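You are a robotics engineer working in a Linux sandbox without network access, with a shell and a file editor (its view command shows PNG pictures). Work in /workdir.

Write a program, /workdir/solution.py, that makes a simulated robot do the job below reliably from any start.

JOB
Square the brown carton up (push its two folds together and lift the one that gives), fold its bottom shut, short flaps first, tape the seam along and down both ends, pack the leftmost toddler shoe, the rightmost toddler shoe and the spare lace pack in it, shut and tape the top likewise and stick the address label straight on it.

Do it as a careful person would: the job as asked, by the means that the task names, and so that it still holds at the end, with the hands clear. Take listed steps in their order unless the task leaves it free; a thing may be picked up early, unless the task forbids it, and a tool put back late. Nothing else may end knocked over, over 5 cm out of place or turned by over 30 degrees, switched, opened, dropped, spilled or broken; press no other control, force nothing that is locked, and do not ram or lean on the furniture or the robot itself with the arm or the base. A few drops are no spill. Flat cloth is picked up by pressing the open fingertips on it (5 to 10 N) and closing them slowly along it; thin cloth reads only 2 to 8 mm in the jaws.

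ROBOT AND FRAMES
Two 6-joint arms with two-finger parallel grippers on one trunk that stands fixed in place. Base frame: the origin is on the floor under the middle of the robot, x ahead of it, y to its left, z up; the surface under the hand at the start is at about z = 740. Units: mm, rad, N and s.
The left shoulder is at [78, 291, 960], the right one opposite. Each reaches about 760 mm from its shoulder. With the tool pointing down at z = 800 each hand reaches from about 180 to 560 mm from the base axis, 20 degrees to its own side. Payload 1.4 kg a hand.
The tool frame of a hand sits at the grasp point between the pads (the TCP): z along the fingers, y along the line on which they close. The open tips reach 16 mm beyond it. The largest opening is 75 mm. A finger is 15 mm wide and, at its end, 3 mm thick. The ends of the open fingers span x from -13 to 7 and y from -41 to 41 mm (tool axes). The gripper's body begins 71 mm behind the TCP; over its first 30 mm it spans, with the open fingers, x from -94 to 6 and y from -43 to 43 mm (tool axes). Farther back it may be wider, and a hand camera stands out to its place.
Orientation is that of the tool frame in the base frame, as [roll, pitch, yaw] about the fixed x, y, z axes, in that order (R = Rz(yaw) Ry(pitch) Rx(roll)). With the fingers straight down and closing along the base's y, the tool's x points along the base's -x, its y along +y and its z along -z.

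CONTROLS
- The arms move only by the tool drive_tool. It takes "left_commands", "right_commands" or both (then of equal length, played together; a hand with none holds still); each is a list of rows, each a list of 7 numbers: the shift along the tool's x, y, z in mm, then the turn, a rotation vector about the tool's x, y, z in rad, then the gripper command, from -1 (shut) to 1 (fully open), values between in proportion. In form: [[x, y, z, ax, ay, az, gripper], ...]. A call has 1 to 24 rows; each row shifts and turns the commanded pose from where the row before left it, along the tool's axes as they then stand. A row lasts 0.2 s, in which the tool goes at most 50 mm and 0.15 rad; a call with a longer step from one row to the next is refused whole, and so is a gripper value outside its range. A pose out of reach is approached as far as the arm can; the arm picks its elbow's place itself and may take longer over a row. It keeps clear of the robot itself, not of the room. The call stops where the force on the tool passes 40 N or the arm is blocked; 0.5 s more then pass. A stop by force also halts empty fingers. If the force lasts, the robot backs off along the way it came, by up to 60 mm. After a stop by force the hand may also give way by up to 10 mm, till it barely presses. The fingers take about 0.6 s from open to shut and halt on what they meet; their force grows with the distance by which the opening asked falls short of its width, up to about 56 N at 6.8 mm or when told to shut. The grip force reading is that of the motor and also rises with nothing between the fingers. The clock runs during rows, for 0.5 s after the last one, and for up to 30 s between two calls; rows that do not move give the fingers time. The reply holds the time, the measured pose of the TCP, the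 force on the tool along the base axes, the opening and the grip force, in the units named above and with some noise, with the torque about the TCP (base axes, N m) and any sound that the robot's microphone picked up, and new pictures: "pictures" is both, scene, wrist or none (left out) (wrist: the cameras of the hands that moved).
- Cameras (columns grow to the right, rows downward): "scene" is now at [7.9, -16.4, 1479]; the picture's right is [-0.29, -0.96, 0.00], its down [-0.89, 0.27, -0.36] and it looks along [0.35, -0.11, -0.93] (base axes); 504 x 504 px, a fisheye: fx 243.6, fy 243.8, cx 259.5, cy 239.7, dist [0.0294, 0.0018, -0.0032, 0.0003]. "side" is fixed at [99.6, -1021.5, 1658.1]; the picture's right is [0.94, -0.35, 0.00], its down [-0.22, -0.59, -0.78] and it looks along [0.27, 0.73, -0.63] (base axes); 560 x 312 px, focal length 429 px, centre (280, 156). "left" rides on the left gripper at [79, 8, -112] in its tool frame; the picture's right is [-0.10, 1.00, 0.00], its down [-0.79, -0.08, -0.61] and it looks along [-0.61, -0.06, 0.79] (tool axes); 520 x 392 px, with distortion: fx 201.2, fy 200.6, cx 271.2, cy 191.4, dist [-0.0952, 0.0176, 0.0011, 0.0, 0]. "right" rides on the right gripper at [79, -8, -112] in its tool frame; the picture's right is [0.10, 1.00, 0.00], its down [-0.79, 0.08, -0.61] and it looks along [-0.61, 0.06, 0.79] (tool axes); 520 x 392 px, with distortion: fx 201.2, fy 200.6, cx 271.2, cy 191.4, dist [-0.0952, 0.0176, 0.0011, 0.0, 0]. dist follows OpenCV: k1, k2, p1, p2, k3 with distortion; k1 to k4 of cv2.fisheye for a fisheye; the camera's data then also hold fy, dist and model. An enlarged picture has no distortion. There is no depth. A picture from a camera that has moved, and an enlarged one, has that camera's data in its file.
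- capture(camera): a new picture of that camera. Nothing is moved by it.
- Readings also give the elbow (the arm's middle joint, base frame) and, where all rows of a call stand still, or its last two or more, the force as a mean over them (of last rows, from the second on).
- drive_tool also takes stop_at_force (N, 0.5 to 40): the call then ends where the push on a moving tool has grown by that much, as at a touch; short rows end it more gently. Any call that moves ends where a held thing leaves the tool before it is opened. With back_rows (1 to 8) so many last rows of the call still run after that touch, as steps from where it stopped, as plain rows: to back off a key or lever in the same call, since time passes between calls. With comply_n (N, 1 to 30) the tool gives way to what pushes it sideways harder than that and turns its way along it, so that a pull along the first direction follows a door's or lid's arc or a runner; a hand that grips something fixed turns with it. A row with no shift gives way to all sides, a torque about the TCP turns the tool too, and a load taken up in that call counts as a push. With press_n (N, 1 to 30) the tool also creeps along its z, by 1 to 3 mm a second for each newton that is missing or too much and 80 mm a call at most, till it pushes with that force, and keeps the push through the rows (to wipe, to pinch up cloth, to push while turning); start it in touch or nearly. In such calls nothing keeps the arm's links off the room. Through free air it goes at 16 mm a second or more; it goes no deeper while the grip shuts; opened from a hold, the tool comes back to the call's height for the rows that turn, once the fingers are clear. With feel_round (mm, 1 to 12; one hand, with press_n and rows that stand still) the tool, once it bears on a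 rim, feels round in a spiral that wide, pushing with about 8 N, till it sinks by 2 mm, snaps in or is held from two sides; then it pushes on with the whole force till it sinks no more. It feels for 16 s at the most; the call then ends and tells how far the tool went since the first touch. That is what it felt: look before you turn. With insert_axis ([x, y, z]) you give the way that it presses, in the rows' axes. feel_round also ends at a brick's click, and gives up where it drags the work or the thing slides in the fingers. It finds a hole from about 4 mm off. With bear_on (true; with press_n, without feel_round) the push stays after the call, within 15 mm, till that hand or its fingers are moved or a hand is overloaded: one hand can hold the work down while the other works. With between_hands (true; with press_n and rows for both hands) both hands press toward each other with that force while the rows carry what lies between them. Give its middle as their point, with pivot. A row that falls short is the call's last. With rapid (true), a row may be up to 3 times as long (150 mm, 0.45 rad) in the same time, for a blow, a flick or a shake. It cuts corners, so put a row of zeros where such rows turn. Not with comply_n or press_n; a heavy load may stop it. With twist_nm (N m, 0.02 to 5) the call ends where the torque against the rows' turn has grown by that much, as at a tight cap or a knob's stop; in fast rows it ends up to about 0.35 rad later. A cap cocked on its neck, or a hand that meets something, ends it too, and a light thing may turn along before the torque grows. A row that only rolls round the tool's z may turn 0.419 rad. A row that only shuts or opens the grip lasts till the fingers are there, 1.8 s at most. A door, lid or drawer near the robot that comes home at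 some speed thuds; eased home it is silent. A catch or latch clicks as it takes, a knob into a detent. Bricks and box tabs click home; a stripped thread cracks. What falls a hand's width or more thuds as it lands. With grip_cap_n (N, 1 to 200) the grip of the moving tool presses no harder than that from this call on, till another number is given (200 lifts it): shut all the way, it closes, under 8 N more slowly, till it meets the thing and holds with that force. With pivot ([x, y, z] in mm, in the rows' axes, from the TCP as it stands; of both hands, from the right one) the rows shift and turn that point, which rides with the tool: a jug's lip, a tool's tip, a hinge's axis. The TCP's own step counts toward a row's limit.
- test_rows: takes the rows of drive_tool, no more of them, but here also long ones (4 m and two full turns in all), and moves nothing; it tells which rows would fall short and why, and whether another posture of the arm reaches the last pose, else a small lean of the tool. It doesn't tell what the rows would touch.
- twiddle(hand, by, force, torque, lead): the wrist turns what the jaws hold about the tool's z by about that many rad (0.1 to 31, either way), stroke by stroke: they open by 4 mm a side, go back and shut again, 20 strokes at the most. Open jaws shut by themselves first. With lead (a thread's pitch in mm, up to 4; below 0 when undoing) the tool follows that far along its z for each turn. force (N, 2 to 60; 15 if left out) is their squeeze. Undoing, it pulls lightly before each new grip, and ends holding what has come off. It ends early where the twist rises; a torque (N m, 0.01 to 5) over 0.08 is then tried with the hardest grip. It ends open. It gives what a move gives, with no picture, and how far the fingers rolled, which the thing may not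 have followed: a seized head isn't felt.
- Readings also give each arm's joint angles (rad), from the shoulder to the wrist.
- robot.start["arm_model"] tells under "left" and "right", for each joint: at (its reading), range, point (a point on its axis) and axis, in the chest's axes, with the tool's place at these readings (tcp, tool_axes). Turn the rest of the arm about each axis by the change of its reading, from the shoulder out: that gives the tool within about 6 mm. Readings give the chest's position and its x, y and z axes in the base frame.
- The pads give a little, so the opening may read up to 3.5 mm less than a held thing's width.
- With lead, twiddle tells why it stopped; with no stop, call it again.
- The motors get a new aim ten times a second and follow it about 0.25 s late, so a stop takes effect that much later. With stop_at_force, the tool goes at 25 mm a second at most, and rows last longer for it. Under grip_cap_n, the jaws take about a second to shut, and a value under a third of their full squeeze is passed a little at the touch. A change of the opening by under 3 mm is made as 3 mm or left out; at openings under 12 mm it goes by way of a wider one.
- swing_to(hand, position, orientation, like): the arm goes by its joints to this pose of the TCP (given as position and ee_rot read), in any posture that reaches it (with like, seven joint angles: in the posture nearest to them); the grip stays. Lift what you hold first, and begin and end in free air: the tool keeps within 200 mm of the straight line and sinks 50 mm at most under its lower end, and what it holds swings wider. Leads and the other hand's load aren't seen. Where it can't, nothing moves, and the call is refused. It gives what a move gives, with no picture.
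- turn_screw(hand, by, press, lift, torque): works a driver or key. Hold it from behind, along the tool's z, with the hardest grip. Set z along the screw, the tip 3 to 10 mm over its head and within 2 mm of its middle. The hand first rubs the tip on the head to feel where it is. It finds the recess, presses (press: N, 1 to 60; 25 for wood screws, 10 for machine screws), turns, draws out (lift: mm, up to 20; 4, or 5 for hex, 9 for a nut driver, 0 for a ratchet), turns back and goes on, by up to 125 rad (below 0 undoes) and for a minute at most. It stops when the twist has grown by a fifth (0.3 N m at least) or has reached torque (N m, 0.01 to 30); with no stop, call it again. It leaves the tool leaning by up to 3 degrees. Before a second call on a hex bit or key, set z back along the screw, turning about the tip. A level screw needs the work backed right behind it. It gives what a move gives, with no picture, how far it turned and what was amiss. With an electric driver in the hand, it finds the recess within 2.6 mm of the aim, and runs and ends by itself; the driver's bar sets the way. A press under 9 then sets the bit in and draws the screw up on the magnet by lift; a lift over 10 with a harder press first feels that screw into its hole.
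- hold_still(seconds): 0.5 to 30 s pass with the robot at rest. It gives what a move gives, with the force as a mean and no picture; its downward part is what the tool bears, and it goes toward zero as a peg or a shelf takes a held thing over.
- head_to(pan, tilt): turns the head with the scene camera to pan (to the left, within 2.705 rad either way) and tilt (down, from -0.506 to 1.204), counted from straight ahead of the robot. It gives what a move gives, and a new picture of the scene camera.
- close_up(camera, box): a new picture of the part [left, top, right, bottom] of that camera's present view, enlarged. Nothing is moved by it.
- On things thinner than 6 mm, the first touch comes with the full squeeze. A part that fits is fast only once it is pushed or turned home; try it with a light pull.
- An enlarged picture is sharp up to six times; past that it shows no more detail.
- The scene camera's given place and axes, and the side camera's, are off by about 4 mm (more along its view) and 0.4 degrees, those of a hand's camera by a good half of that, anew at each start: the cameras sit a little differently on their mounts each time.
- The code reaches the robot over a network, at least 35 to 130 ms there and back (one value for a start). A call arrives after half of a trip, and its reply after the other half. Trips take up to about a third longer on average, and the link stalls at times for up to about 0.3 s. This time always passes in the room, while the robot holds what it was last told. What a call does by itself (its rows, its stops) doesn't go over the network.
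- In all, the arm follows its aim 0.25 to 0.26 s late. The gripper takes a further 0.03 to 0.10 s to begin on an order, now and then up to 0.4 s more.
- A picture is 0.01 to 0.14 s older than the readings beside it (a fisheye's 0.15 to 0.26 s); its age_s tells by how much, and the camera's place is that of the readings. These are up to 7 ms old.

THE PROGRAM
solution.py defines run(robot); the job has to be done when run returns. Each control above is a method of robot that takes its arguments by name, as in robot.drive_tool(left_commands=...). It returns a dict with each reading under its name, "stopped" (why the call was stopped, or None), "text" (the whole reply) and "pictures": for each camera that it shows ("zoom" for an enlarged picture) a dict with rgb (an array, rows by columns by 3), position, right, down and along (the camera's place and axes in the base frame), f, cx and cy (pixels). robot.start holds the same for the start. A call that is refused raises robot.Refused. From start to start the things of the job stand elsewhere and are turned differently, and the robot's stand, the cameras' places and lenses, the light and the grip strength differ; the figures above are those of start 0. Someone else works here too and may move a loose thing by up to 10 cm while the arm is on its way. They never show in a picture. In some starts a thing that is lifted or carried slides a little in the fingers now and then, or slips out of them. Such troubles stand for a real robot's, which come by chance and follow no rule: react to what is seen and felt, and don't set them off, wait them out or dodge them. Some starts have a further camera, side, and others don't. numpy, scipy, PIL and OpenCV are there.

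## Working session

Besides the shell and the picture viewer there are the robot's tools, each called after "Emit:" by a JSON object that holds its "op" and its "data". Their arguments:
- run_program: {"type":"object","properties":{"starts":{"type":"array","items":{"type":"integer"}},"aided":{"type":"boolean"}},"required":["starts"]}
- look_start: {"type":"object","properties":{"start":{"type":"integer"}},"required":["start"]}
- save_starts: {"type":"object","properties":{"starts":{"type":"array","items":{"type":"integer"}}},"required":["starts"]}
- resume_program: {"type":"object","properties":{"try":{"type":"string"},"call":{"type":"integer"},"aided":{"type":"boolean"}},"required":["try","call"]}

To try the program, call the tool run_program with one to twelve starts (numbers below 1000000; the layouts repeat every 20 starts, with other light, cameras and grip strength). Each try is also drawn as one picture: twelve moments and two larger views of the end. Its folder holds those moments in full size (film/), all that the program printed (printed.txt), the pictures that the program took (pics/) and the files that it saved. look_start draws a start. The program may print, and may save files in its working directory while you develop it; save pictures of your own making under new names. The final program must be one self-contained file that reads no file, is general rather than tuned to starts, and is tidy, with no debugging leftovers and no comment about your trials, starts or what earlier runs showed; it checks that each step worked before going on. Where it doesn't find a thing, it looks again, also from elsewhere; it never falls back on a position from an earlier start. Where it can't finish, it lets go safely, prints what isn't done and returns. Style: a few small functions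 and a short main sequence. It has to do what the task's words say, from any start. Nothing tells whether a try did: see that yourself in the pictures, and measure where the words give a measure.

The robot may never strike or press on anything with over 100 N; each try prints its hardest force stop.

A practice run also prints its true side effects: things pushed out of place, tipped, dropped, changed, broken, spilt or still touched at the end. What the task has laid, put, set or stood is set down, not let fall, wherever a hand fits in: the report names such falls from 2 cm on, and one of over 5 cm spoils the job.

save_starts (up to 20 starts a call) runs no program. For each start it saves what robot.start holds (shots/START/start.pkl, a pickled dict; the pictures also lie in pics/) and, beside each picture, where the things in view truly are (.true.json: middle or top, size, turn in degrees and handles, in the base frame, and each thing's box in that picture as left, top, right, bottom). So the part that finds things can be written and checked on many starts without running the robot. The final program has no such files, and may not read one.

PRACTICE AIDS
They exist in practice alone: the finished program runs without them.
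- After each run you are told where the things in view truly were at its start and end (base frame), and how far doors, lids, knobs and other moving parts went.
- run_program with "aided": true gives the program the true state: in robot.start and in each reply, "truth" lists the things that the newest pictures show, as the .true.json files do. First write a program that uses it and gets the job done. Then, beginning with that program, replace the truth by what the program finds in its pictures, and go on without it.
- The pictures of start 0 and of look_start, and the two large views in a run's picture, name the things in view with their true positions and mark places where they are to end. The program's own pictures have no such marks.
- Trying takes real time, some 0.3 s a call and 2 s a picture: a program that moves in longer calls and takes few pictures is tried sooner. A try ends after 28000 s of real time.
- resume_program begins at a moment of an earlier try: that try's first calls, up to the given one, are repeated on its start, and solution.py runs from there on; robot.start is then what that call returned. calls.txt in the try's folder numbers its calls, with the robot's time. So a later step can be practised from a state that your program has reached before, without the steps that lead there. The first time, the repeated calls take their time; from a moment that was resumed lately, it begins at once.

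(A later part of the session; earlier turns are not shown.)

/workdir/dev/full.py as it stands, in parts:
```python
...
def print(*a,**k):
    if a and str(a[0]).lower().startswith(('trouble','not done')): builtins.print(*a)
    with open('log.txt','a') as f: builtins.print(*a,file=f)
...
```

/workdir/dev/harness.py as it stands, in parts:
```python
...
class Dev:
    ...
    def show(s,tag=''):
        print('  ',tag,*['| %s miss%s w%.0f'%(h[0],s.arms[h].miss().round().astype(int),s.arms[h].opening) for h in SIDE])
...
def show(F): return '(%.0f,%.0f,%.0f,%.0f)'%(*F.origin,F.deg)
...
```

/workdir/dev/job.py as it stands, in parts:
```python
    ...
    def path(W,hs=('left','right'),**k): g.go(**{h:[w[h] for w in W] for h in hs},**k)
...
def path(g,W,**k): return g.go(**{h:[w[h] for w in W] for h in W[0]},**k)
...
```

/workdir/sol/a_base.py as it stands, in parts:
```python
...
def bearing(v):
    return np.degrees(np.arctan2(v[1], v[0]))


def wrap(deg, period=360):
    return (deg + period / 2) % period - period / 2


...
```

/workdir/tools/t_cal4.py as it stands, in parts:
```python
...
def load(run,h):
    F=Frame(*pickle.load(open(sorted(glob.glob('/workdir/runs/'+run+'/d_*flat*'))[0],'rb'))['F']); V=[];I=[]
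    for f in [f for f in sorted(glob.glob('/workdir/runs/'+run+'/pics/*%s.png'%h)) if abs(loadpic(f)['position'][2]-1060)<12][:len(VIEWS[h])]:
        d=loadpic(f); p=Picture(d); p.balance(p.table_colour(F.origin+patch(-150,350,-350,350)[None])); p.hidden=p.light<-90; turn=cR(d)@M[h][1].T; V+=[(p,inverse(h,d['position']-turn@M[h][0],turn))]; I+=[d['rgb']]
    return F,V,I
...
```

```bash
cd /workdir && cat sol/e_tape.py sol/g_label.py
```

```text
# ---------------------------------------------------------------- taping
# The gun's frame is at its middle as it lies on its side, with x from the handle to the roller.

ROLLER, HANDLE, GUN_WEIGHT = vec(141, -50, 0), vec(-50, -17.5, -4), (vec(25, 0, 0), 4.6)
GUN_GRASP = tool(slant(X, 5), X)
LANE = np.r_[grid(range(-116, 117, 3), [-6, 6], [TOP + 1]), grid([-124], [-6, 6], range(14, 42, 3))]


def in_hand(point):
    return (point - HANDLE) @ GUN_GRASP


def at_gun(gun, up, jaw=None):
    """The right hand at the gun's handle; close to the robot's plate it comes in aslant."""
    gap = np.linalg.norm((abs(gun.at(HANDLE)) - PLATE_CORNER).clip(0))
    away = spin(X, np.interp(gap, [55, 95], [14, 0]))
    return {"right": gun.goal(HANDLE + 29 * Z + away @ Z * up, away @ GUN_GRASP, jaw, NIL, NIL)}


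def come_over(arms, eyes, hand, kind, above):
    """Bring a hand over the place where a thing was last seen, and follow it up with the hand's camera."""
    places = eyes.places[kind.name]
    arms.travel(above(places[0], 150))
    for _ in range(4):
        last = places[0]
        arms.settle(above(last, 0), within=4)
        found = locate(eyes.peek(hand, last.origin), kind, last.origin, 140, len(places))
        if not found:
            arms.move(above(last, 150))
            rest_hands(arms)
            look_for(arms, eyes, kind, len(places))
            break
        places[0] = min(found, key=last.apart)
        if last.apart(places[0]) < 45:
            return places[0]
    raise Trouble(f"the {kind.name} isn't where it was")


def take_gun(arms, eyes):
    gun = come_over(arms, eyes, "right", GUN, lambda gun, up: at_gun(gun, 70 + 0.7 * up, 60))
    arms.settle(at_gun(gun, 0), speed=10)
    if not 16 < arms.grip("right", 0) < 28:
        raise Trouble("the right hand missed the tape gun")
    arms.right.load, arms.right.source = (in_hand(GUN_WEIGHT[0]), GUN_WEIGHT[1]), arms.right.source or arms.right.goal
    arms.move(at_gun(gun, 10), at_gun(gun, 230), speed=14)


def put_back(arms, hand):
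    """Set what a hand carries down where it was taken."""
    arm = arms[hand]

    def over(up):
        closing = arm.source.turn[:, 1]
        return {hand: arm.source._replace(point=arm.source.point + up * unit(Z - closing * closing[2]))}
    arms.travel(over(230), 25)
    arms.settle(over(30), speed=15)
    arms.move(over(2), speed=6, trim=2)
    arm.load = NIL, 0
    arms.move(over(0), speed=5, wait=1)
    arms.grip(hand, min(75, arm.opening + 33))
    arms.move(over(50), over(170), speed=20)
    arm.source = None


class Roller:
    """Guides the gun's roller in the carton's frame: by place along a face, by force into it."""

    def __init__(self, arms, box):
        self.arms, self.box, self.at = arms, box, in_hand(ROLLER)
        self.x, self.z, self.force, self.heard = 0, 0, NIL, ""

    def goal(self, x, z, pitch, push=NIL, y=0):
        nose = vec(cos(pitch), 0, -sin(pitch))
        return {"right": self.box.goal(vec(x, y, z), np.c_[nose, np.cross(-Y, nose), -Y] @ GUN_GRASP, 0, push, self.at)}

    def hover(self, x):
        self.arms.travel(self.goal(x, TABLE + 250 - self.box.origin[2], 90), 25)

    def go(self, x, z, pitch, push_x=None, push_z=None, speed=6):
        """Where no push is given, the force that the last step lacked is added."""
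        push = vec(self.force[0] if push_x is None else push_x, self.force[1], self.force[2] if push_z is None else push_z)
        self.arms.move(self.goal(x, z, pitch, push), speed=speed)
        self.heard += self.arms.heard
        self.force = push + self.arms.right.strain() @ self.box.turn
        self.x, y, self.z = self.box.local(self.arms.right.place(self.at))
        log("  %d %d %d > %d %d %d F" % (x, z, pitch, self.x, y, self.z), *self.force.round(1), self.arms.heard.split("\n")[0], truly(self))

    def listen(self, end):
        if "rip" not in self.heard:
            raise Trouble(f"no tape ran off at the carton's {end} end")

    def correct(self, x, z):
        """Take the roller to be at (x, z), as felt from the carton's faces."""
        self.at = self.at + self.box.turn @ vec(x - self.x, 0, z - self.z) @ self.arms.right.turn
        self.x, self.z = x, z

    def align(self, eyes):
        """See how far to the side the roller truly is."""
        arm, across = self.arms.right, self.box.turn[:, 1]
        off = (eyes.roller() - arm.place(self.at)) @ across
        self.at = self.at + off * across @ arm.turn


def side_hold(box, up, press=0, pull=0):
    """The left fingertip on the back flap, out of the gun's way."""
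    return {"left": box.goal(vec(-75, 64, TOP + 3 + up), aslant(36, -46, -170), 0, -press * Z - pull * X)}


def tape_first_end(roller):
    """Press the tape on the right end wall, roll up it and over the edge."""
    roller.go(163, 0, 92, 0, 0, speed=15)
    roller.go(146, 0, 92, -1.5)
    for push in (-3, -5.5):
        roller.go(roller.x, 0, 92, push)
    wall = roller.x
    for z in (8, 20, 32):
        roller.go(wall, z, 92, -6)
    roller.listen("right")
    for z in range(38, 100, 5):
        roller.go(wall, z, 92, -2.2)
        if roller.x < wall - 12:
            break
    else:
        raise Trouble("the roller doesn't come over the carton's edge")
    over = roller.z + 4
    for inside in (21, 30):
        roller.go(wall - inside, over, 92, 0, 0)
        roller.go(wall - inside, over - 4, 92, None, -1.5)
        roller.go(wall - inside, roller.z - 3, 92, None, -7)
        if roller.x < wall - 12:
            break
        roller.go(wall + 4, over + 6, 92, 0, 0)
    roller.go(wall - 40, roller.z, 92, None, -7)
    roller.correct(roller.x + 135 - wall, 65)


def roll_to(roller, x, press=8):
    roller.go(x, roller.z, np.interp(x, [-110, -20, 60, 100], [22, 60, 88, 92]), None, -press)


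def tape_far_end(roller, eyes):
    """Roll on till the roller drops over the edge, then down the left end wall, and tip the blade into the tape."""
    top = roller.z
    for x in range(-104, -180, -7):
        roll_to(roller, x, 5.5)
        if roller.z < top - 10:
            break
    roller.go(roller.x - 10, top - 28, 18, 0, 0)
    roller.go(roller.x - 3, top - 36, 18)
    roller.go(roller.x, top - 36, 18, 2)
    roller.heard = ""
    for down, pitch in ((36, 18), (46, 20), (55, 23), (62, 27)):
        roller.go(roller.x, top - down, pitch, 5.5)
        if roller.force[2] < -9:
            raise Trouble("the gun catches on the carton's edge")
    for pitch in range(35, 66, 6):
        roller.go(roller.x, top - down, pitch, 5)
        if "snap" in roller.arms.heard:
            break
    roller.listen("left")
    roller.go(roller.x - 25, top - down, 38, 0, 0, speed=10)
    roller.arms.move(roller.goal(roller.x - 10, top + 25, 38, y=-35), speed=15)


def tape_seam(arms, eyes, box):
    roller = Roller(arms, box)
    roller.hover(125)
    roller.go(165, 95, 92, 0, 0, speed=15)
    roller.go(165, 20, 92, 0, 0, speed=15)
    roller.align(eyes)
    tape_first_end(roller)
    for x in (80, 60):
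        roll_to(roller, x)
    arms.move(straddle(box, 35), speed=10)
    arms.move(side_hold(box, 35))
    arms.settle(side_hold(box, 10))
    arms.move(side_hold(box, 0), side_hold(box, 0, 9), side_hold(box, 0, 17, 1.5), speed=6, trim=3)
    for x in range(45, -91, -15):
        roll_to(roller, x)
    tape_far_end(roller, eyes)
    roller.hover(100)
    arms.move(side_hold(box, 0), side_hold(box, 60), speed=15)


def tape(arms, eyes):
    if eyes.carton().apart(station(eyes, eyes.box.origin[2])) > 25 and eyes.flaps == AJAR:
        let_go_of_end(arms, steer(arms, eyes, Y, 47, STATIONS), Y, 47)
    take_gun(arms, eyes)
    hold_shut(arms, eyes)
    tape_seam(arms, eyes, eyes.box)
    put_back(arms, "right")
    rest_hands(arms)
    eyes.carton(SHUT)
    if eyes.tape_on(LANE) < 0.95:
        raise Trouble("the tape doesn't cover the seam")

# ---------------------------------------------------------------- the label
# The label's frame is at its middle, with x from its free end toward the feeder.

# The fingers point skew degrees off the label's x; they dip by themselves, and pitch about the label's y.
Hold = namedtuple("Hold", "hand skew camera dip pitch")
HOLDS = [Hold("left", skew, camera, 0, pitch) for pitch in (15, 25, 34) for skew in (0, -15, 15, -30, 30) for camera in (90, -90)]
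HOLDS += [Hold("right", skew, -90, dip, 10) for dip in (10, 24, 36) for skew in (50, 60, 40)]
PINCH = -41       # between the label's end and the feeder's lip


def at_label(label, hold, x, up, jaw=None, back=0):
    turn = spin(Y, hold.pitch) @ tool(slant(heading(hold.skew), 90 - hold.dip), heading(hold.skew + hold.camera))
    return {hold.hand: label.goal(vec(x, -hold.skew / 6, up) - back * heading(hold.skew), turn, jaw, NIL, vec(-3, 0, 16))}


def label_hold(box, label):
    """The first way to take the label that is within reach and clear of the carton."""
    def fault(hold, back):
        goal = at_label(label, hold, PINCH, 0, back=back)[hold.hand]
        if lean(hold.hand, goal) > 30:
            return 180
        balls, radii = arm_balls(*forward(hold.hand, posture(hold.hand, goal))[:3])
        gap = (outside(abs(box.local(balls)) - [124, 89, TOP]) - radii).min()
        return lean(hold.hand, goal) + max(0, 22 - gap) / 2
    return min(HOLDS, key=lambda hold: max(3, fault(hold, 0), fault(hold, 42)))


def take_label(arms, eyes, box):
    """Pinch the label's free end and draw it off the feeder. Tell how to hold it for laying it."""
    label = (eyes.find(LABEL, eyes.places[LABEL.name][0].origin, 140) or [look_for(arms, eyes, LABEL)])[0].moved(0, 0, 75)
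    hold = label_hold(box, label)
    print("  ", hold)
    x, low = PINCH - 9 * abs(sin(hold.skew)), -8 * sin(hold.dip + hold.pitch)
    arms.travel(at_label(label, hold, x, 130, 0, 45))
    arms.settle(at_label(label, hold, x, 65, back=48))
    label = eyes.label_from(hold.hand, label)
    arms.settle(at_label(label, hold, x, 0, 52, 40))
    for shy in (0, 6, 12):
        arms.settle(at_label(label, hold, x - shy, low), speed=8)
        spy(hold.hand)
        if arms.grip(hold.hand, 0) < 1.2:
            arms.move(*[at_label(label, hold, x - shy - out, up) for out, up in ((10, 6), (30, 25), (65, 65), (85, 140))], speed=8)
            return hold._replace(skew=hold.skew + hold.dip / 8, dip=0, pitch=38 + abs(hold.skew) / 6)
        print("   opening", arms[hold.hand].opening)
        arms.grip(hold.hand, 40)
    raise Trouble("the fingers catch the feeder's lip")


def presser(top, hand, x, up, press=0):
    """A fingertip on top of the carton."""
    turn = aslant(-12, 18, -120) if hand == "right" else aslant(40, -42, 135)
    return {hand: top.goal(vec(x, 14 * (hand == "left"), 3 + up), turn, 0, -press * Z)}


def lay_label(arms, top, hold):
    """Let the hanging end touch down, lay the rest after it, and hold it down while the finger comes off."""
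    other = "right" if hold.hand == "left" else "left"
    arms.travel(at_label(top, hold, -9, 140, 0), 20)
    arms.settle(at_label(top, hold, -9, 112), speed=10)
    spy(hold.hand)
    spy("label")
    arms.move(*[at_label(top, hold, x, up) for x, up in ((-10, 76), (-20, 54), (-30, 32), (-36, 15))], speed=6)
    spy("label")
    arms.travel(presser(top, other, 45, 110))
    arms.settle(presser(top, other, 36, 30))
    arms.move(presser(top, other, 36, 0), presser(top, other, 36, 0, 8), speed=6)
    arms.move(at_label(top, hold, -38, 20, 14), speed=4, wait=2)
    arms.move(at_label(top, hold, -45, 20, back=10), at_label(top, hold, -52, 28, back=42), speed=5)
    spy("label")
    arms.move(at_label(top.moved(0, 30 * SIDE[hold.hand], 0), hold, -52, 60, back=50))
    arms.move(presser(top, other, 36, 0), presser(top, other, 36, 25), speed=8)
    rest_hands(arms)
    spy("label")


def stick_label(arms, eyes):
    hold = take_label(arms, eyes, eyes.carton(SHUT))
    for _ in range(2):
        lay_label(arms, eyes.box.moved(0, -41, TOP), hold)
        with suppress(Trouble):
            return stuck_label(eyes)
    raise Trouble("the label doesn't stay on the carton")


def stuck_label(eyes):
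    for label in eyes.find(STUCK, eyes.carton().origin, 90):
        return label
    raise Trouble("the label isn't on the carton")


def press_label(arms, eyes):
    """Dab the label down all over; a stroke would drag the carton along."""
    label = stuck_label(eyes).moved(0, 0, 2 * TOP)
    arms.travel(presser(label, "right", 40, 60))
    for x, y in grid([40, 0, -40], [-22, 0, 22]):
        arms.move(*[presser(label.moved(0, y, 0), "right", x, up, press)
                    for up, press in ((18, 0), (0, 0), (0, 5), (0, 0), (18, 0))], speed=10)
    rest_hands(arms)
    spy("label")
    if abs(wrap(stuck_label(eyes).deg - eyes.box.deg, 180)) > 10:
        raise Trouble("the label is askew")
```

```bash
cd /workdir && cat dev/harness.py dev/full.py dev/stub.py tools/e tools/build.py; ls tools dev
```

```text
"dev only: loads sol/*.py into one namespace, adds checkpoints and truth eyes"
import sys,glob,pickle,json,os,types
sys.path.insert(0,'/workdir/dev'); sys.path.insert(0,'/workdir/tools')
import numpy as np
np.set_printoptions(precision=1,suppress=True,linewidth=200)
S=types.ModuleType('S'); sys.modules['S']=S
for f in sorted(glob.glob('/workdir/sol/*.py')): exec(compile(open(f).read(),f,'exec'),S.__dict__)
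from S import *
import cv2
LAY=pickle.load(open('/workdir/looks/layouts.pkl','rb'))
def things(k):
    L=LAY[k]; fl=Frame(*L['flat'][0][:2],740,L['flat'][0][2]); R=[('shoe',s,(54,143,63)) for s in L['shoes']]+[('pack',L['pack'][0],(75,45,28))]
    R+=[('gun',L['gun'][0] if L['gun'] else (*fl.at(vec(365,177,0))[:2],fl.deg+180),(307,125,58))]
    l=L['label'][0]; R+=[('feeder',(*(vec(*l[:2],0)+27*heading(l[2]+90))[:2],l[2]),(120,118,75))]
    lf=[o for o in L['other'] if 'leaflet' in o[0]]
    if lf: R+=[('leaflet',lf[0][1],(420,193,265))]
    elif k in(0,2,4,5,7,8,11,17): R+=[('leaflet',(*fl.at(vec(0,429,0))[:2],fl.deg),(420,193,265))]
    return R
class Tap:
    "counts calls, keeps checkpoints"
    def __init__(s,robot): s.r=robot; s.start=robot.start; s.Refused=robot.Refused; s.n=0; s.last=robot.start; s.truth=robot.start.get('truth')
    def __getattr__(s,name):
        def f(**k):
            r=getattr(s.r,name)(**k); s.n+=1
            if 'left_position' in r: s.last=r
            if 'truth' in r: s.truth=r['truth']
            if r.get('pictures'): s.pic=r
            if name=='drive_tool':
                x=[l for l in r['text'].split('\n') if l and not l.startswith(('stops so','time','left_','right_','chest','head pan','left joints','right joints'))]
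                if x and x[0].replace(', rip','')!='heard: rip': print('   !',s.n,' '.join(x)[:150])
            return r
        return f
def slack(hand, goal):
    q = inverse(hand, goal.point - goal.turn @ goal.at, goal.turn)
    return min((q - LOW).min(), (HIGH - q).min())
def key(r): return np.r_[r['time'],r['left_position'],r['right_position']]
class Dev:
    def __init__(s,robot,Eyes=None):
        s.tap=Tap(robot); s.arms=Arms(s.tap); s.eyes=(Eyes or TruthEyes)(s.arms); s.v={}
        if robot.start['time']>0:
            for f in sorted(glob.glob('/workdir/runs/*/ck_*.pkl'),key=os.path.getmtime)[::-1]:
                with open(f,'rb') as h:
                    k=pickle.load(h); d=key(robot.start)-k
                    if -.1<d[0]<9 and abs(d[1:]).max()<3:
                        s.tap.n,s.arms.left,s.arms.right,e,s.v=pickle.load(h); s.eyes.__dict__.update(e); print('resumed',f[9:]); break
            else: raise SystemExit('no checkpoint')
    def mark(s,name):
        with open(f'ck_{name}.pkl','wb') as h:
            pickle.dump(key(s.tap.last),h); pickle.dump((s.tap.n,s.arms.left,s.arms.right,{k:v for k,v in s.eyes.__dict__.items() if k not in('arms','r')},s.v),h)
        print('== %s: call %d t%d'%(name,s.tap.n,s.tap.last['time']))
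    def show(s,tag=''):
        print('  ',tag,*['| %s miss%s w%.0f'%(h[0],s.arms[h].miss().round().astype(int),s.arms[h].opening) for h in SIDE])
    def zoom(s,cam,P,half):
        from cam import Cam
        try: c=Cam(s.tap.capture(camera=cam)['pictures'][cam])
        except s.tap.Refused: cam='scene'; c=Cam(s.tap.capture(camera=cam)['pictures'][cam])
        u,v=c.project(np.array(P,float)); H,W=c.rgb.shape[:2]; a=half;b=half*H/W
        u=np.clip(u,a,W-a);v=np.clip(v,b,H-b)
        return s.tap.close_up(camera=cam,box=[int(x) for x in(u-a,v-b,u+a,v+b)])
def show(F): return '(%.0f,%.0f,%.0f,%.0f)'%(*F.origin,F.deg)
class TruthEyes:
    def __init__(s,arms): s.arms=arms; s.k=None
    def layout(s,k):
        s.k=k; m=np.ones((300,400),'uint8')
        for n,p,sz in things(k):
            P=Frame(*p[:2],0,p[2]).at(np.array([(i*sz[0]/2,j*sz[1]/2,0) for i,j in((1,1),(1,-1),(-1,-1),(-1,1))]))
            if n=='gun': P=Frame(*p[:2],0,p[2]).at(np.c_[[(-153,-30),(-153,-5),(-20,-5),(-10,45),(35,63),(80,45),(95,0),(135,-20),(153,-45),(150,-62),(90,-62),(-20,-32)],np.zeros(12)])
            cv2.fillPoly(m,[((P[:,1::-1]+[1000,200])/4).round().astype('int32')],0)
        s.map=4*(cv2.distanceTransform(m,cv2.DIST_L2,5)-cv2.distanceTransform(1-m,cv2.DIST_L2,5))
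    def room(s,P): i=((P[...,:2]+[200,1000])/4).round().astype(int); return s.map[i[...,0],i[...,1]].min(-1)
    def zoom(s,P,half):
        u,v=np.clip(s.head.pixels(P),half,504-half)
        return s.arms.robot.close_up(camera='scene',box=[int(x) for x in(u-half,v-half,u+half,v+half)])
    def keep(s,tag,r,**more):
        pickle.dump(dict(pic=next(iter(r['pictures'].values())),truth=r['truth'],arms={h:(s.arms[h].tcp,s.arms[h].turn,s.arms[h].opening) for h in SIDE},**more),open('d_%03d_%s.pkl'%(s.arms.robot.n,tag),'wb'))
    def truth(s,P=None,half=90):
        s.r=s.zoom(P,half) if P is not None else s.arms.robot.capture(camera='scene')
        s.T=s.r['truth']; return {t['name']:t for t in s.T}
    def survey(s):
        s.head=Picture(s.arms.call('head_to',pan=-.3,tilt=1.1)['pictures']['scene']); f=s.flat()
        s.layout(int(np.argmin([f.apart(Frame(*L['flat'][0][:2],740,L['flat'][0][2])) for L in LAY])))
        for P in((520,180),(520,-200),(300,-520)): s.keep('survey',s.zoom(vec(*P,740),100))
    def flat(s):
        T=s.truth(); T.update(s.truth(vec(350,-180,740),110)); w,k=[(T['brown carton %s wall'%n],k) for n,k in(('right',-120),('left',120),('back',-85)) if 'brown carton %s wall'%n in T][0]
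        a=np.cross(Z,w['axis']); a*=-np.sign(a[1]); f=Frame(*(vec(*w['centre'])+k*a)[:2],740,bearing(a)); print('   flat',show(f)); s.keep('flat',s.r,frame=(*f.origin,f.deg)); return f
    def carton(s,guess=None):
        T=s.truth(guess.origin if guess else vec(330,-220,828),90); C={}; A=[]; B=[]
        g=lambda n:T.get('brown carton'+n)
        ax=[vec(*g(' %s wall'%n)['axis']) for n in('right','back','left') if g(' %s wall'%n)]
        ax=unit(np.mean(ax,0)) if ax else -X if guess is None else Z*np.sign(guess.origin[2]-830)
        for n,L,k,h in(('front',A,1,51),('right',B,1,46.6),('back',A,-1,51),('left',B,-1,46.6)):
            w=g('' if n=='front' else ' %s wall'%n)
            for e,sg in(('bottom',1),('top',-1)):
                f=g(' %s %s flap'%(n,e))
                if f: L.append(-k*sg*vec(*f['axis'])); C[n]=vec(*f['pivot'])-sg*h*ax
            if w:
                C[n]=vec(*w['centre'])
                if 'pivot' in w and not L: L.append(k*unit(C[n]-w['pivot']))
        if not C: print('   box hidden'); return guess
        a=unit(C['right']-C['left']) if 'left' in C and 'right' in C else unit(np.mean(A,0)) if A else np.cross(ax,np.mean(B,0))
        b=unit(C['back']-C['front']) if 'back' in C and 'front' in C else unit(np.mean(B,0)) if B else np.cross(a,ax)
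        c=np.mean([C[n]-o for n,o in(('right',120*a),('left',-120*a),('back',85*b),('front',-85*b)) if n in C],0); F=Frame(*c,wrap(bearing(a)+55,180)-55)
        s.now={''.join(w[0] for w in n.split()[2:]):t['now'] for n,t in sorted(T.items()) if 'now' in t and 'carton' in n}
        s.keep('box',s.r,c=c,a=a,b=b,ax=ax)
        print('   box',show(F),'th%.0f'%np.degrees(np.arccos(a@b)),' '.join('%s%.0f'%(k[:2],v) for k,v in s.now.items() if abs(v)>2.5 and k[1]!='w')); return F
    def roller(s):
        g=s.truth(s.arms.right.place(in_hand(vec(60,-10,20))),60).get('red tape gun'); c,h=vec(*g['centre']),vec(*g['handles'][0]); G=s.arms.right.turn@GUN_GRASP.T; u=unit(h-c); v=unit(np.cross(G[:,2],u)); u0=unit(vec(-93.3,-17.4,0))
        p=c+u*(ROLLER@u0)+v*(ROLLER@np.cross(Z,u0)); s.keep('roller',s.r,p=p)
        return p
def truly(r):
    T={t['name']:t for t in r.arms.robot.capture(camera='scene').get('truth',[])}; g=T.get('red tape gun')
    if not g: return ''
    c,h=vec(*g['centre']),vec(*g['handles'][0]); A=r.arms.right; G=A.turn@GUN_GRASP.T; u=unit(h-c); v=unit(np.cross(G[:,2],u)); u0=unit(vec(-93.3,-17.4,0)); p=c+u*(ROLLER@u0)+v*(ROLLER@np.cross(Z,u0))
    e=np.degrees(np.cross(G@u0,u))@G
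    return '| true %d %d %d dh %d %d %d rot %.1f %.1f'%(*r.box.local(p).round(),*((h-A.place(in_hand(vec(-93.3,-17.4,0))))@G).round(),e[1],e[2])
S.truly=lambda r:''
from harness import *
import time
from t_carton import loadpic
NAMES={'shoe':('toddler shoe',90),'lace pack':('spare lace pack',0),'label':('address label',90),'tape gun':('red tape gun',0)}
def true_box(truth,z):
    T={t['name']:t for t in truth or []}; C={}; A=[]; B=[]
    g=lambda n:T.get('brown carton'+n)
    ax=[vec(*g(' %s wall'%n)['axis']) for n in('right','back','left') if g(' %s wall'%n)]
    ax=unit(np.mean(ax,0)) if ax else -X if z==ON_SIDE else Z*np.sign(z-830)
    for n,L,k,h in(('front',A,1,51),('right',B,1,46.6),('back',A,-1,51),('left',B,-1,46.6)):
        w=g('' if n=='front' else ' %s wall'%n)
        for e,sg in(('bottom',1),('top',-1)):
            f=g(' %s %s flap'%(n,e))
            if f: L.append(-k*sg*vec(*f['axis'])); C[n]=vec(*f['pivot'])-sg*h*ax
        if w:
            C[n]=vec(*w['centre'])
            if 'pivot' in w and not L: L.append(k*unit(C[n]-w['pivot']))
    if not C or not(A or B): return None
    a=unit(C['right']-C['left']) if 'left' in C and 'right' in C else unit(np.mean(A,0)) if A else np.cross(np.mean(B,0),ax)
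    b=unit(C['back']-C['front']) if 'back' in C and 'front' in C else unit(np.mean(B,0)) if B else np.cross(ax,a)
    c=np.mean([C[n]-o for n,o in(('right',121*a),('left',-121*a),('back',86*b),('front',-86*b)) if n in C],0)
    now={''.join(w[0] for w in n.split()[2:4]):t['now'] for n,t in sorted(T.items()) if 'now' in t and 'flap' in n}
    return dict(c=c,a=a,b=b,ax=ax,now=now)
def box_text(t): return '(%.0f,%.0f,%.0f,%.0f) th%.0f '%(*t['c'],wrap(bearing(t['a'])+60,180)-60,np.degrees(np.arccos(t['a']@t['b'])))+' '.join('%s%.0f'%kv for kv in t['now'].items() if abs(kv[1])>3.5)
class Dev2(Dev):
    def __init__(s,robot):
        s.tap=Tap(robot); s.arms=Arms(s.tap); s.v={}; S.seen=s.seen; S.spy=s.spy; s.said=None
        if robot.start['time']==0: s.eyes=Eyes(s.arms); return
        s.eyes=Eyes.__new__(Eyes); s.eyes.arms=s.arms; s.eyes.tables={h:[Picture(loadpic('/workdir/runs/093_start23/pics/000_%s.png'%h)).table_colour(MAP[105:205, 90:240])]*7 for h in SIDE}
        for f in sorted(glob.glob('/workdir/runs/*/ck_*.pkl'),key=os.path.getmtime)[::-1]:
            with open(f,'rb') as h:
                d=key(robot.start)-pickle.load(h)
                if -3<d[0]<9 and abs(d[1:]).max()<4:
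                    s.tap.n,s.arms.left,s.arms.right,e,s.v=pickle.load(h); s.eyes.__dict__.update(e); WALLS[:]=[e['corner']] if 'corner' in e else []; print('resumed',f[14:]); return
        raise SystemExit('no checkpoint')
    def keep(s,tag,**more):
        r=s.tap.pic
        pickle.dump(dict(pic=next(iter(r['pictures'].values())),truth=r.get('truth'),arms={h:(s.arms[h].tcp,s.arms[h].turn,s.arms[h].opening) for h in SIDE},ride={h:(s.arms[h].angles,s.arms[h].flaws,s.eyes.errors[h],s.eyes.tables[h]) for h in SIDE},**more),open('d_%03d_%s.pkl'%(s.tap.n,tag.replace(' ','')),'wb'))
    def seen(s,name,p,F,score,match):
        T=s.tap.pic.get('truth') or []; q='' if score>.7 and match>(.8 if name=='carton' else .65) else ' q%.2f/%.2f'%(score,match); cam=next(iter(s.tap.pic['pictures']))[0]
        if name=='carton':
            t=true_box(T,F.origin[2]); s.keep('box',**(t or {}))
            if not t: print('   box?',show(F),F.flaps.round(),q); return
            e=-F.local(t['c'])[:2]; da=wrap(F.deg-bearing(t['a']),180); txt=box_text(t)+(' ERR %s %.0f'%(e.round(),da) if abs(e).max()>6 or abs(da)>2 else '')+q
            if txt!=s.said: print('   box',txt)
            s.said=txt
        elif name=='near': s.keep('near'); print('   near',F.round(),'%.2f'%match)
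        elif name=='roller':
            g=[t for t in T if t['name']=='red tape gun']; A=s.arms.right; G=A.turn@GUN_GRASP.T; r=F
            if g:
                c,h=vec(*g[0]['centre']),vec(*g[0]['handles'][0]); u=unit(h-c); v=unit(np.cross(G[:,2],u)); u0=unit(vec(-93.3,-17.4,0)); r=c+u*(ROLLER@u0)+v*(ROLLER@np.cross(Z,u0))
            s.keep('roller',p=r); print('   roller off %.0f err %.0f m%.2f'%((F-A.place(in_hand(ROLLER)))@G[:,2],(F-r)@G[:,2],match))
        else:
            s.keep(name,F=(*F.origin,F.deg)); n,o=NAMES.get(name,(None,0)); L=[t for t in T if t['name']==n]
            if not L: q and print('  ',cam,name,show(F),q); return
            t=min(L,key=lambda t:np.hypot(*F.local(vec(*t['centre']))[:2])); e=vec(*-F.local(vec(*t['centre']))[:2],wrap(F.deg-t['yaw']-o,180))
            if cam!='z' or q or abs(e).max()>10: print('  ',cam,name,'err',e.round(),q)
    def spy(s,tag):
        if tag in('left','right'): s.tap.capture(camera=tag); s.keep(tag); return
        if not s.eyes.box: return
        s.eyes.look(s.eyes.box.origin+30*Z,75); T=s.tap.pic.get('truth'); t=true_box(T,s.eyes.box.origin[2]); s.keep('spy',**(t or {}))
        if not t: return
        if tag=='packed':
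            F=Frame(*t['c'],wrap(bearing(t['a'])+60,180)-60); print('    in box',[(*F.local(vec(*x['centre'])).round().astype(int).tolist(),x['tilt']) for x in T if x['name'] in('toddler shoe','spare lace pack')])
        elif tag=='turn': print('    > c',t['c'].round(),'phi %.0f'%np.degrees(np.arctan2(-t['a'][2],t['a']@heading(-50))),'b %.0f'%(57*t['b'][2]))
        elif tag=='label':
            F=Frame(*t['c'],wrap(bearing(t['a'])+60,180)-60); print('    label',[(*F.local(vec(*x['centre'])).round().astype(int).tolist(),round(wrap(x['yaw']+90-F.deg,180)),x['tilt'],x['foot_top_z']) for x in T if x['name']=='address label'])
        else: print('    >',box_text(t))
def go(robot,until=99,tries=1):
    d=go1(robot,until,tries); d.eyes.box and d.spy('end'); return d
def go1(robot,until=99,tries=1):
    d=Dev2(robot)
    for i in range(d.v.get('next',0),min(len(STEPS),until+1)):
        try: STEPS[i][1](d.arms,d.eyes,*STEPS[i][2:]) if tries==1 else attempt(d.arms,d.eyes,*STEPS[i][1:])
        except Trouble as t: print('TROUBLE',t); return d
        d.v['next']=i+1; d.mark('%d%s'%(i,STEPS[i][1].__name__))
    return d
import builtins,harness
def print(*a,**k):
    if a and str(a[0]).lower().startswith(('trouble','not done')): builtins.print(*a)
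    with open('log.txt','a') as f: builtins.print(*a,file=f)
def hush(): S.print=harness.print=print; S.log=lambda *a:print('#',*a)
if 'solution.py' not in os.listdir('.') or os.getcwd()=='/workdir': print=builtins.print
else: hush()
import sys; sys.path.insert(0,'/workdir/dev')
from full import *
def run(robot): go(robot,tries=3)
#!/bin/bash
cd /workdir; (echo "from ed import *"; cat) > /tmp/e.py; PYTHONPATH=tools:$PYTHONPATH python3 /tmp/e.py && python3 tools/lint.py
"join sol/*.py into one file without the dev calls"
import ast,glob,re,sys
src=''.join(open(f).read() for f in sorted(glob.glob('/workdir/sol/*.py'))); L=src.split('\n'); drop=set()
for n in ast.walk(ast.parse(src)):
    if isinstance(n,ast.FunctionDef) and n.name in('spy','seen','log'): drop|=set(range(n.lineno-1,n.end_lineno))
    if isinstance(n,ast.Expr) and isinstance(n.value,ast.Call) and isinstance(n.value.func,ast.Name):
        f=n.value.func.id
        if f in('spy','seen','log') or f=='print' and L[n.lineno-1].strip().startswith('print(" '): drop|=set(range(n.lineno-1,n.end_lineno))
out=re.sub(r'\n{4,}','\n\n\n','\n'.join(l for i,l in enumerate(L) if i not in drop)).rstrip()+'\n'; ast.parse(out)
open(sys.argv[1] if len(sys.argv)>1 else '/workdir/solution.py','w').write(out); print(len(out.split('\n')),'lines')
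dev:
__pycache__
cal8.pkl
cal_088_start3.pkl
cal_088_start43.pkl
calplan.py
calplan2.py
calplan3.py
calplan4.py
calq.pkl
cam.py
col.py
d0.py
exp043.py
exp067.py
exp072.py
fitcol.py
full.py
gun.py
harness.py
job.py
kin.py
mock.py
plan2.py
plan3.py
plan4.py
plan5.py
plan_flaps.py
plan_tape.py
rig.py
stub.py
styles.py
views4.pkl

tools:
__pycache__
build.py
dry.py
dv.py
e
ed.py
handerr.py
layouts.py
lint.py
maps.py
mont.py
pv.py
t_all.py
t_box.py
t_cal.py
t_cal10.py
t_cal2.py
t_cal3.py
t_cal4.py
t_cal5.py
t_cal6.py
t_cal7.py
t_cal8.py
t_cal9.py
t_carton.py
t_corner.py
t_flat.py
t_gun.py
t_held.py
t_label.py
t_map.py
t_pack.py
t_pinch.py
t_plan.py
t_roller.py
t_see.py
t_spot.py
t_tape.py
t_wshoe.py
tb.py
```

```bash
cd /workdir && cat tools/t_wshoe.py tools/t_all.py tools/ed.py; ls runs | tail -8; grep -v '^#' runs/100_start146/log.txt | cut -c1-170 | sed -n 1,200p | grep -n -A22 '== 10turn'
```

```text
"wrist views of things: picture, evidence"
import sys; sys.path.insert(0,'/workdir/dev')
from full import *
from PIL import Image
def wrist(f):
    d=pickle.load(open(f,'rb'))
    if 'dist' not in d['pic'] or 'model' in d['pic'] and d['pic']['model']=='fisheye': return
    if 'ride' not in d:
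        with open(max(glob.glob(os.path.dirname(f)+'/ck_*'),key=os.path.getmtime),'rb') as h: pickle.load(h); _,l,r,e,_=pickle.load(h)
        if not e.get('tables'): return
        d['ride']={a.hand:(inverse(a.hand,*d['arms'][a.hand][:2],a.flaws),a.flaws,e['errors'][a.hand],e['tables'][a.hand]) for a in(l,r)}
    h=min(SIDE,key=lambda h:np.linalg.norm(d['arms'][h][0]-d['pic']['position'])); p=Picture(d['pic']); q,fl,er,tb=d['ride'][h]; p.ride(h,q,fl,er); p.balance(np.median(tb,0)); p.hidden=p.light<-90; p.d=d; return p
if __name__=='__main__':
    O=[]
    for g in sys.argv[1:]:
      for f in sorted(glob.glob('/workdir/runs/'+g)):
        p=wrist(f)
        if not p: continue
        K=SHOE if 'shoe' in f else PACK; im=p.d['pic']['rgb'].copy()
        for t in p.d['truth']:
            if t['name']==NAMES[K.name][0]:
                m=p.cover([Frame(*t['centre'][:2],740,t['yaw']+NAMES[K.name][1]).at(K.shape[0])]); im[m>cv2.erode(m,np.ones((3,3)))]=(255,0,0)
        cv2.putText(im,f[23:-4],(0,14),0,.5,(255,255,0)); O.append(np.vstack([im,np.dstack([(p.judge(K.looks)*120+128).astype('uint8')]*3)[:280]]))
    Image.fromarray(np.hstack(O)).resize((min(1900,520*len(O)),int(672*min(1,1900/520/len(O))))).save('/workdir/v/a.png')
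"all steps on an ideal robot: leans and clearances. t_all.py steps|all layouts"
import sys; sys.path.insert(0,'/workdir/dev')
from mock import *
import io,contextlib
ROOMS=pickle.load(open('/workdir/looks/rooms.pkl','rb'))
_aim=Arm.aim; worst={}
def aim(s,g):
    r=_aim(s,g); tcp,turn=forward(s.hand,s.wish)[:2]; worst[s.hand[0]]=max(worst.get(s.hand[0],(0,)),(round(np.degrees(np.linalg.norm(turn_between(g.turn,turn)))),m.n-n0)); return r
Arm.aim=aim
stiff(); S.print=S.log=lambda *a,**k:None; Arm.strain=lambda s:NIL
def grip(s,h,j,most=200):
    s[h].jaw=j if j else 45 if most<99 else 22 if sys._getframe(1).f_code.co_name=='take_gun' else .3 if sys._getframe(1).f_code.co_name=='take_label' else 3; s.move({h:s[h].goal._replace(jaw=None)}); return s[h].jaw
Arms.grip=grip
class ME(Eyes):
    def __init__(s,k):
        s.corner=Frame(*ROOMS[k]); WALLS[:]=[s.corner]; s.places={}; s.T=things(k); s.flaps=None
        if not any(t[0]=='leaflet' for t in s.T): s.T.append(('leaflet',(*s.corner.at((560 if k==13 else 618,-500,0))[:2],s.corner.deg-90),(420,193,265)))
        def fr(p,o=0): u=bearing(vec(*p[:2],0)-SHOULDER['left']); return Frame(*p[:2],740,u+wrap(p[2]+o-u,180))
        D={n:p for n,p,_ in s.T}; L=LAY[k]
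        s.places={SHOE.name:sorted([fr(p,90) for p in L['shoes']],key=lambda f:-f.origin[1]),PACK.name:[fr(D['pack'])],LABEL.name:[fr(L['label'][0],90)],GUN.name:[Frame(*D['gun'][:2],740,wrap(D['gun'][2]))],FLAT.name:[Frame(*L['flat'][0][:2],740,L['flat'][0][2])]}
        g=s.places[GUN.name][0]; s.T=[t for t in s.T if t[0]!='gun']+[('gun',(*g.at((x,y,0))[:2],g.deg+d),sz) for x,y,d,sz in((35,10,0,(88,88,56)),(35,10,45,(88,88,56)),(-89,-17,0,(128,22,44)),(115,-45,0,(76,34,56)))]
        s.leaflet=np.zeros(MAP.shape[:2],'uint8'); cv2.fillConvexPoly(s.leaflet,cv2.convexHull(cells(Frame(*D['leaflet'][:2],740,D['leaflet'][2]).at(block(-210,210,-96,250,0,1)))),1); s.chart()
    def carton(s,f=None): s.flaps=f or s.flaps; s.box.shear=0; s.box.flaps=vec(*s.flaps); return s.box
    def carton_from(s,h): return s.box
    def label_from(s,h,l): return l
    def peek(s,*a): return s
    def tape_on(s,p): return float(p is LANE)
    def find(s,kind,*a): return s.places.get(kind.name) or [s.box.moved(0,-42,-TOP)]
S.look_for=lambda a,e,kind,n=1:e.places[kind.name][0]; S.locate=lambda e,kind,*a:e.places[kind.name]
_slide=S.slide_flat
def slide(a,f,end): _slide(a,f,end); e.places[FLAT.name]=[end]; notes.append(show(end))
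S.slide_flat=slide
_fetch=S.fetch
def fetch_(a,e,kind): _fetch(a,e,kind); P=e.places[kind.name]; P[0]=Frame(*P[0].origin+45*unit((SHOULDER['left']-P[0].origin)*[1,1,0]),P[0].deg); notes.append('fetch')
S.fetch=fetch_
_steer=S.steer
def steer_(a,e,side,deg,spots): 
    c=e.carton; n=[0]
    def c2(f=None):
        n[0]+=1
        if n[0]>2: e.box=station(e,e.box.origin[2],spots)
        return c()
    e.carton=c2; r=_steer(a,e,side,deg,spots); del e.carton; return r
S.steer=steer_
def seam(arms,e,box):
    R=Roller(arms,box); R.hover(125); arms.move(*[R.goal(*a) for a in ((165,95,92),(163,0,92),(135,0,92),(135,70,92),(60,65,88))]); arms.move(straddle(box,35),side_hold(box,35),side_hold(box,0))
    arms.move(*[R.goal(*a) for a in ((20,65,74),(-20,65,60),(-65,65,41),(-110,65,22),(-140,40,18),(-140,3,27),(-140,3,58),(-160,3,38),(-170,90,38,NIL,-35))],speed=15); R.hover(100); arms.move(side_hold(box,60))
S.tape_seam=seam
_lh=S.label_hold
def lh(*a): h=_lh(*a); notes.append(show(a[0])+str(tuple(h))+" "*k); return h
S.label_hold=lh
want=range(99) if sys.argv[1]=='all' else list(map(int,sys.argv[1].split(','))); said=set()
for k in map(int,sys.argv[2:]):
    m=Mock(); n0=0; e=ME(k); arms=Arms(m); e.arms=arms; rest_hands(arms)
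    for i,(name,fn,*a) in enumerate(STEPS):
        if i>max(want): break
        if min(want)>=20>i: e.box=station(e,ON_BOTTOM); e.places[SHOE.name]=e.places[PACK.name]=[]; e.chart(); continue
        worst.clear(); notes=[]; n0=m.n; m.log=[]
        try:
            if i in(1,2):
                for *eye,side in VIEWS[a[0]]: arms.move({a[0]:Goal(vec(*eye),tool(vec(360,-170,TABLE)-eye,heading(side))@spin(Y,22),75,NIL,HAND_CORNERS[0])},speed=45)
                arms.move({a[0]:REST[a[0]]})
            elif i: fn(arms,e,*a)
        except Trouble as x: print(k,i,name,'TROUBLE',x); break
        if i not in want or not i: continue
        T=[t for t in e.T if not(t[0] in('shoe','pack') and i>=12 or t[0]=='gun' and 'tape' in name or t[0]=='feeder' and i==20)]
        with contextlib.redirect_stdout(io.StringIO()): W=report(m,T)
        o=' '.join(notes[-1:]+['%s %d@%d'%(n,*v) for n,v in W.items() if v[0]<(0 if n in('ql','qr','mast','plate','hands') else -15 if 'shoe' in n else 8)]+['lean-%s %d@%d'%(h,*v) for h,v in worst.items() if v[0]>7])
        if o and (i,o) not in said: print('%d/%d'%(k,i),o,end=' | '); said.add((i,o))
    print()
import re
def sub(f,a,b):
    f='/workdir/'+f; s=open(f).read(); assert s.count(a)>=1,(f,a); open(f,'w').write(s.replace(a,b))
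def fn(f,name,new):
    "replace a top-level def"
    import re
    f='/workdir/'+f; s=open(f).read(); m=re.search(r'^def %s\(.*?(?=^\S|\Z)'%name,s[:],re.S|re.M)
    i=m.start(); j=re.compile(r'\n\n\n|\Z').search(s,i).start()
    open(f,'w').write(s[:i]+new.strip('\n')+s[j:] if new else s[:i]+s[j+3:])
A,B,C,D,T,P,G,H=['sol/'+x+'.py' for x in 'a_base b_see c_flat d_box e_tape f_pack g_label h_run'.split()]
def meth(f,name,new):
    f='/workdir/'+f; s=open(f).read(); m=re.search(r'^    def %s\('%name,s,re.M); i=m.start(); j=re.compile(r'\n\n    def |\n\n\n|\Z').search(s,i).start()
    open(f,'w').write(s[:i]+new.rstrip('\n')+s[j:] if new else s[:i-2]+s[j:])
099_start120
099_start121
099_start126
099_start132
100_start109
100_start113
100_start140
100_start146
48:== 10turn_on_end: call 302 t543
49-   box (433,-232,864,-146) th88 fb90 lb93 ERR [-2.  3.] -87
50-Trouble: the right hand missed the flap
51-    > (475,-183,864,-3) th92 bb90 fb90 lb92 rb90
52-   box (476,-206,840,0) th92 fb90 lb92 ERR [-26.  -1.] 88
53-    > c [ 474. -182.  866.] phi 93 b -2
54-    > c [ 343. -178.  793.] phi -180 b 0
55-   box (342,-178,792,-49) th92 fb90
56-== 11turn_on_bottom: call 334 t599
57-   l shoe err [-1.  2. -1.] 
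58-   l shoe err [-22. -13.  43.]  q0.83/0.60
59-    in box [(46, 30, -13, 0), (-69, 214, -21, 0), (-185, 323, -38, 0)]
60-== 12pack: call 352 t636
61-   box (356,-181,792,-49) th92 fb90
62-   l shoe err [-2.  3.  7.]  q1.08/0.64
63-    in box [(46, 31, -13, 0), (48, -30, -13, 0), (-188, 329, -38, 0)]
64-== 13pack: call 370 t674
65-   box (358,-189,792,-48) th92 fb90
66-   l lace pack err [ 1. -2. -0.] 
67-    in box [(46, 31, -13, 0), (48, -30, -13, 0), (81, 13, 17, 58)]
68-== 14pack: call 386 t709
69-   box (364,-192,792,-49) th92 fb90
70-   box (400,-209,793,-48) th92 bb90 fb90 lb90 ERR [9. 2.] -0 q1.00/0.78
```

```bash
cd /workdir && ls runs/100_start146 | grep -E 'd_(29[0-9]|30|31)'; sed -n 300,314p runs/100_start146/calls.txt | cut -c1-220; cat > /tmp/x.py <<'E'
import sys; sys.path.insert(0,'/workdir/dev')
from full import *
for run in sorted(glob.glob('/workdir/runs/*_start*/ck_10turn_on_end.pkl')):
    with open(run,'rb') as h:
        pickle.load(h)
        try: n,l,r,e,v=pickle.load(h)
        except Exception as x: continue
    fs=glob.glob(os.path.dirname(run)+'/d_%03d_box.pkl'%(n+1))
    if not fs or e.get('box') is None: continue
    d=pickle.load(open(fs[0],'rb'))
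    if 'c' not in d: continue
    print(run[14:28],show(e['box']),getattr(e['box'],'flaps',NIL).round(),'true',d['c'].round(),round(wrap(bearing(d['b'])-90+60,180)-60),d['a'].round(2)*100,{k:v for k,v in d.get('now',{}).items() if k[1]=='t'},'flaws',getattr(r,'flaws',NIL).round(0))
E
python3 /tmp/x.py
```

```text
d_292_spy.pkl
d_295_spy.pkl
d_297_spy.pkl
d_301_box.pkl
d_303_box.pkl
d_310_spy.pkl
d_319_box.pkl
300 543.0 s drive_tool
301 543.1 s close_up
302 543.4 s close_up
303 543.5 s close_up
304 549.3 s drive_tool
305 550.4 s drive_tool
306 551.3 s drive_tool
307 552.0 s drive_tool
308 554.4 s drive_tool
309 556.0 s drive_tool
310 556.0 s close_up
311 556.8 s drive_tool
312 557.9 s drive_tool
313 559.5 s drive_tool
314 561.5 s drive_tool
091_start21/ck (452,-198,864,-52) [ 7. 10.  7.  8.] true [ 453. -201.  864.] -51 [   3.    2. -100.] {'ft': -0.1, 'lt': 1.1} flaws [0. 0. 0.]
091_start23/ck (399,-153,864,-40) [ 8. 11.  7. 11.] true [ 401. -154.  864.] -39 [   2.    3. -100.] {'bt': 0.8, 'ft': 0.4, 'lt': 0.7} flaws [0. 0. 0.]
091_start30/ck (475,-117,864,-42) [6. 3. 5. 6.] true [452. -95. 896.] -24 [   2.    3. -100.] {'bt': -0.4, 'lt': 0.4} flaws [0. 0. 0.]
093_start22/ck (397,-274,864,-62) [5. 5. 6. 7.] true [ 397. -276.  864.] -61 [   3.    2. -100.] {'ft': 1.0, 'lt': 1.1} flaws [ -1.   0.   1.   4.  -0.  -3.  10.  -3. -10.   1.  -2.]
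093_start23/ck (449,-192,864,-52) [ 8. 12.  6.  8.] true [ 449. -195.  864.] -51 [   3.    2. -100.] {'ft': 1.3, 'lt': 0.3} flaws [  1.   1.  -0.  -0.   1.   4.  -1. -13. -12.   1.  -2.]
093_start41/ck (456,-207,864,-51) [ 7. 10.  7.  6.] true [ 457. -209.  864.] -49 [   3.    2. -100.] {'ft': 1.3, 'lt': 1.6} flaws [  0.   1.   1.   1.  -1.  -2.   2.  -5. -14.   1.  -3.]
097_start108/c (412,-261,864,-59) [9. 9. 6. 3.] true [ 410. -263.  864.] -58 [   3.    2. -100.] {'ft': 0.1, 'lt': 1.1} flaws [ -1.   1.   0.   3.  -1.   5.   4.  -9. -13.   1.  -2.]
100_start109/c (427,-221,864,-57) [9. 8. 7. 8.] true [ 424. -224.  864.] -56 [   3.    2. -100.] {'ft': 0.5, 'lt': 1.2} flaws [  1.   1.  -0.  -0.   1.  -1.  -7.  -4. -15.   0.  -3.]
100_start113/c (425,-77,864,-46) [2. 5. 7. 3.] true [426. -79. 864.] -46 [   3.    3. -100.] {'bt': 0.5, 'ft': 0.8, 'lt': 0.6} flaws [  1.   1.   0.   2.  -0.  -1.  13. -10. -11.   1.  -1.]
100_start140/c (441,-164,864,-49) [ 3.  4.  5. 13.] true [ 441. -165.  864.] -48 [   3.    3. -100.] {'bt': 0.9, 'ft': 0.6, 'lt': 1.1} flaws [ -0.   1.   0.   1.  -1.  -3.  -3.  -4. -11.   1.  -2.]
100_start146/c (434,-228,864,-54) [ 7.  6.  4. 10.] true [ 433. -232.  864.] -53 [   3.    2. -100.] {'ft': 0.8, 'lt': 1.1} flaws [  0.   1.   0.  -5.   1.  -1. -24.   1.   4.   0.  -1.]
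```

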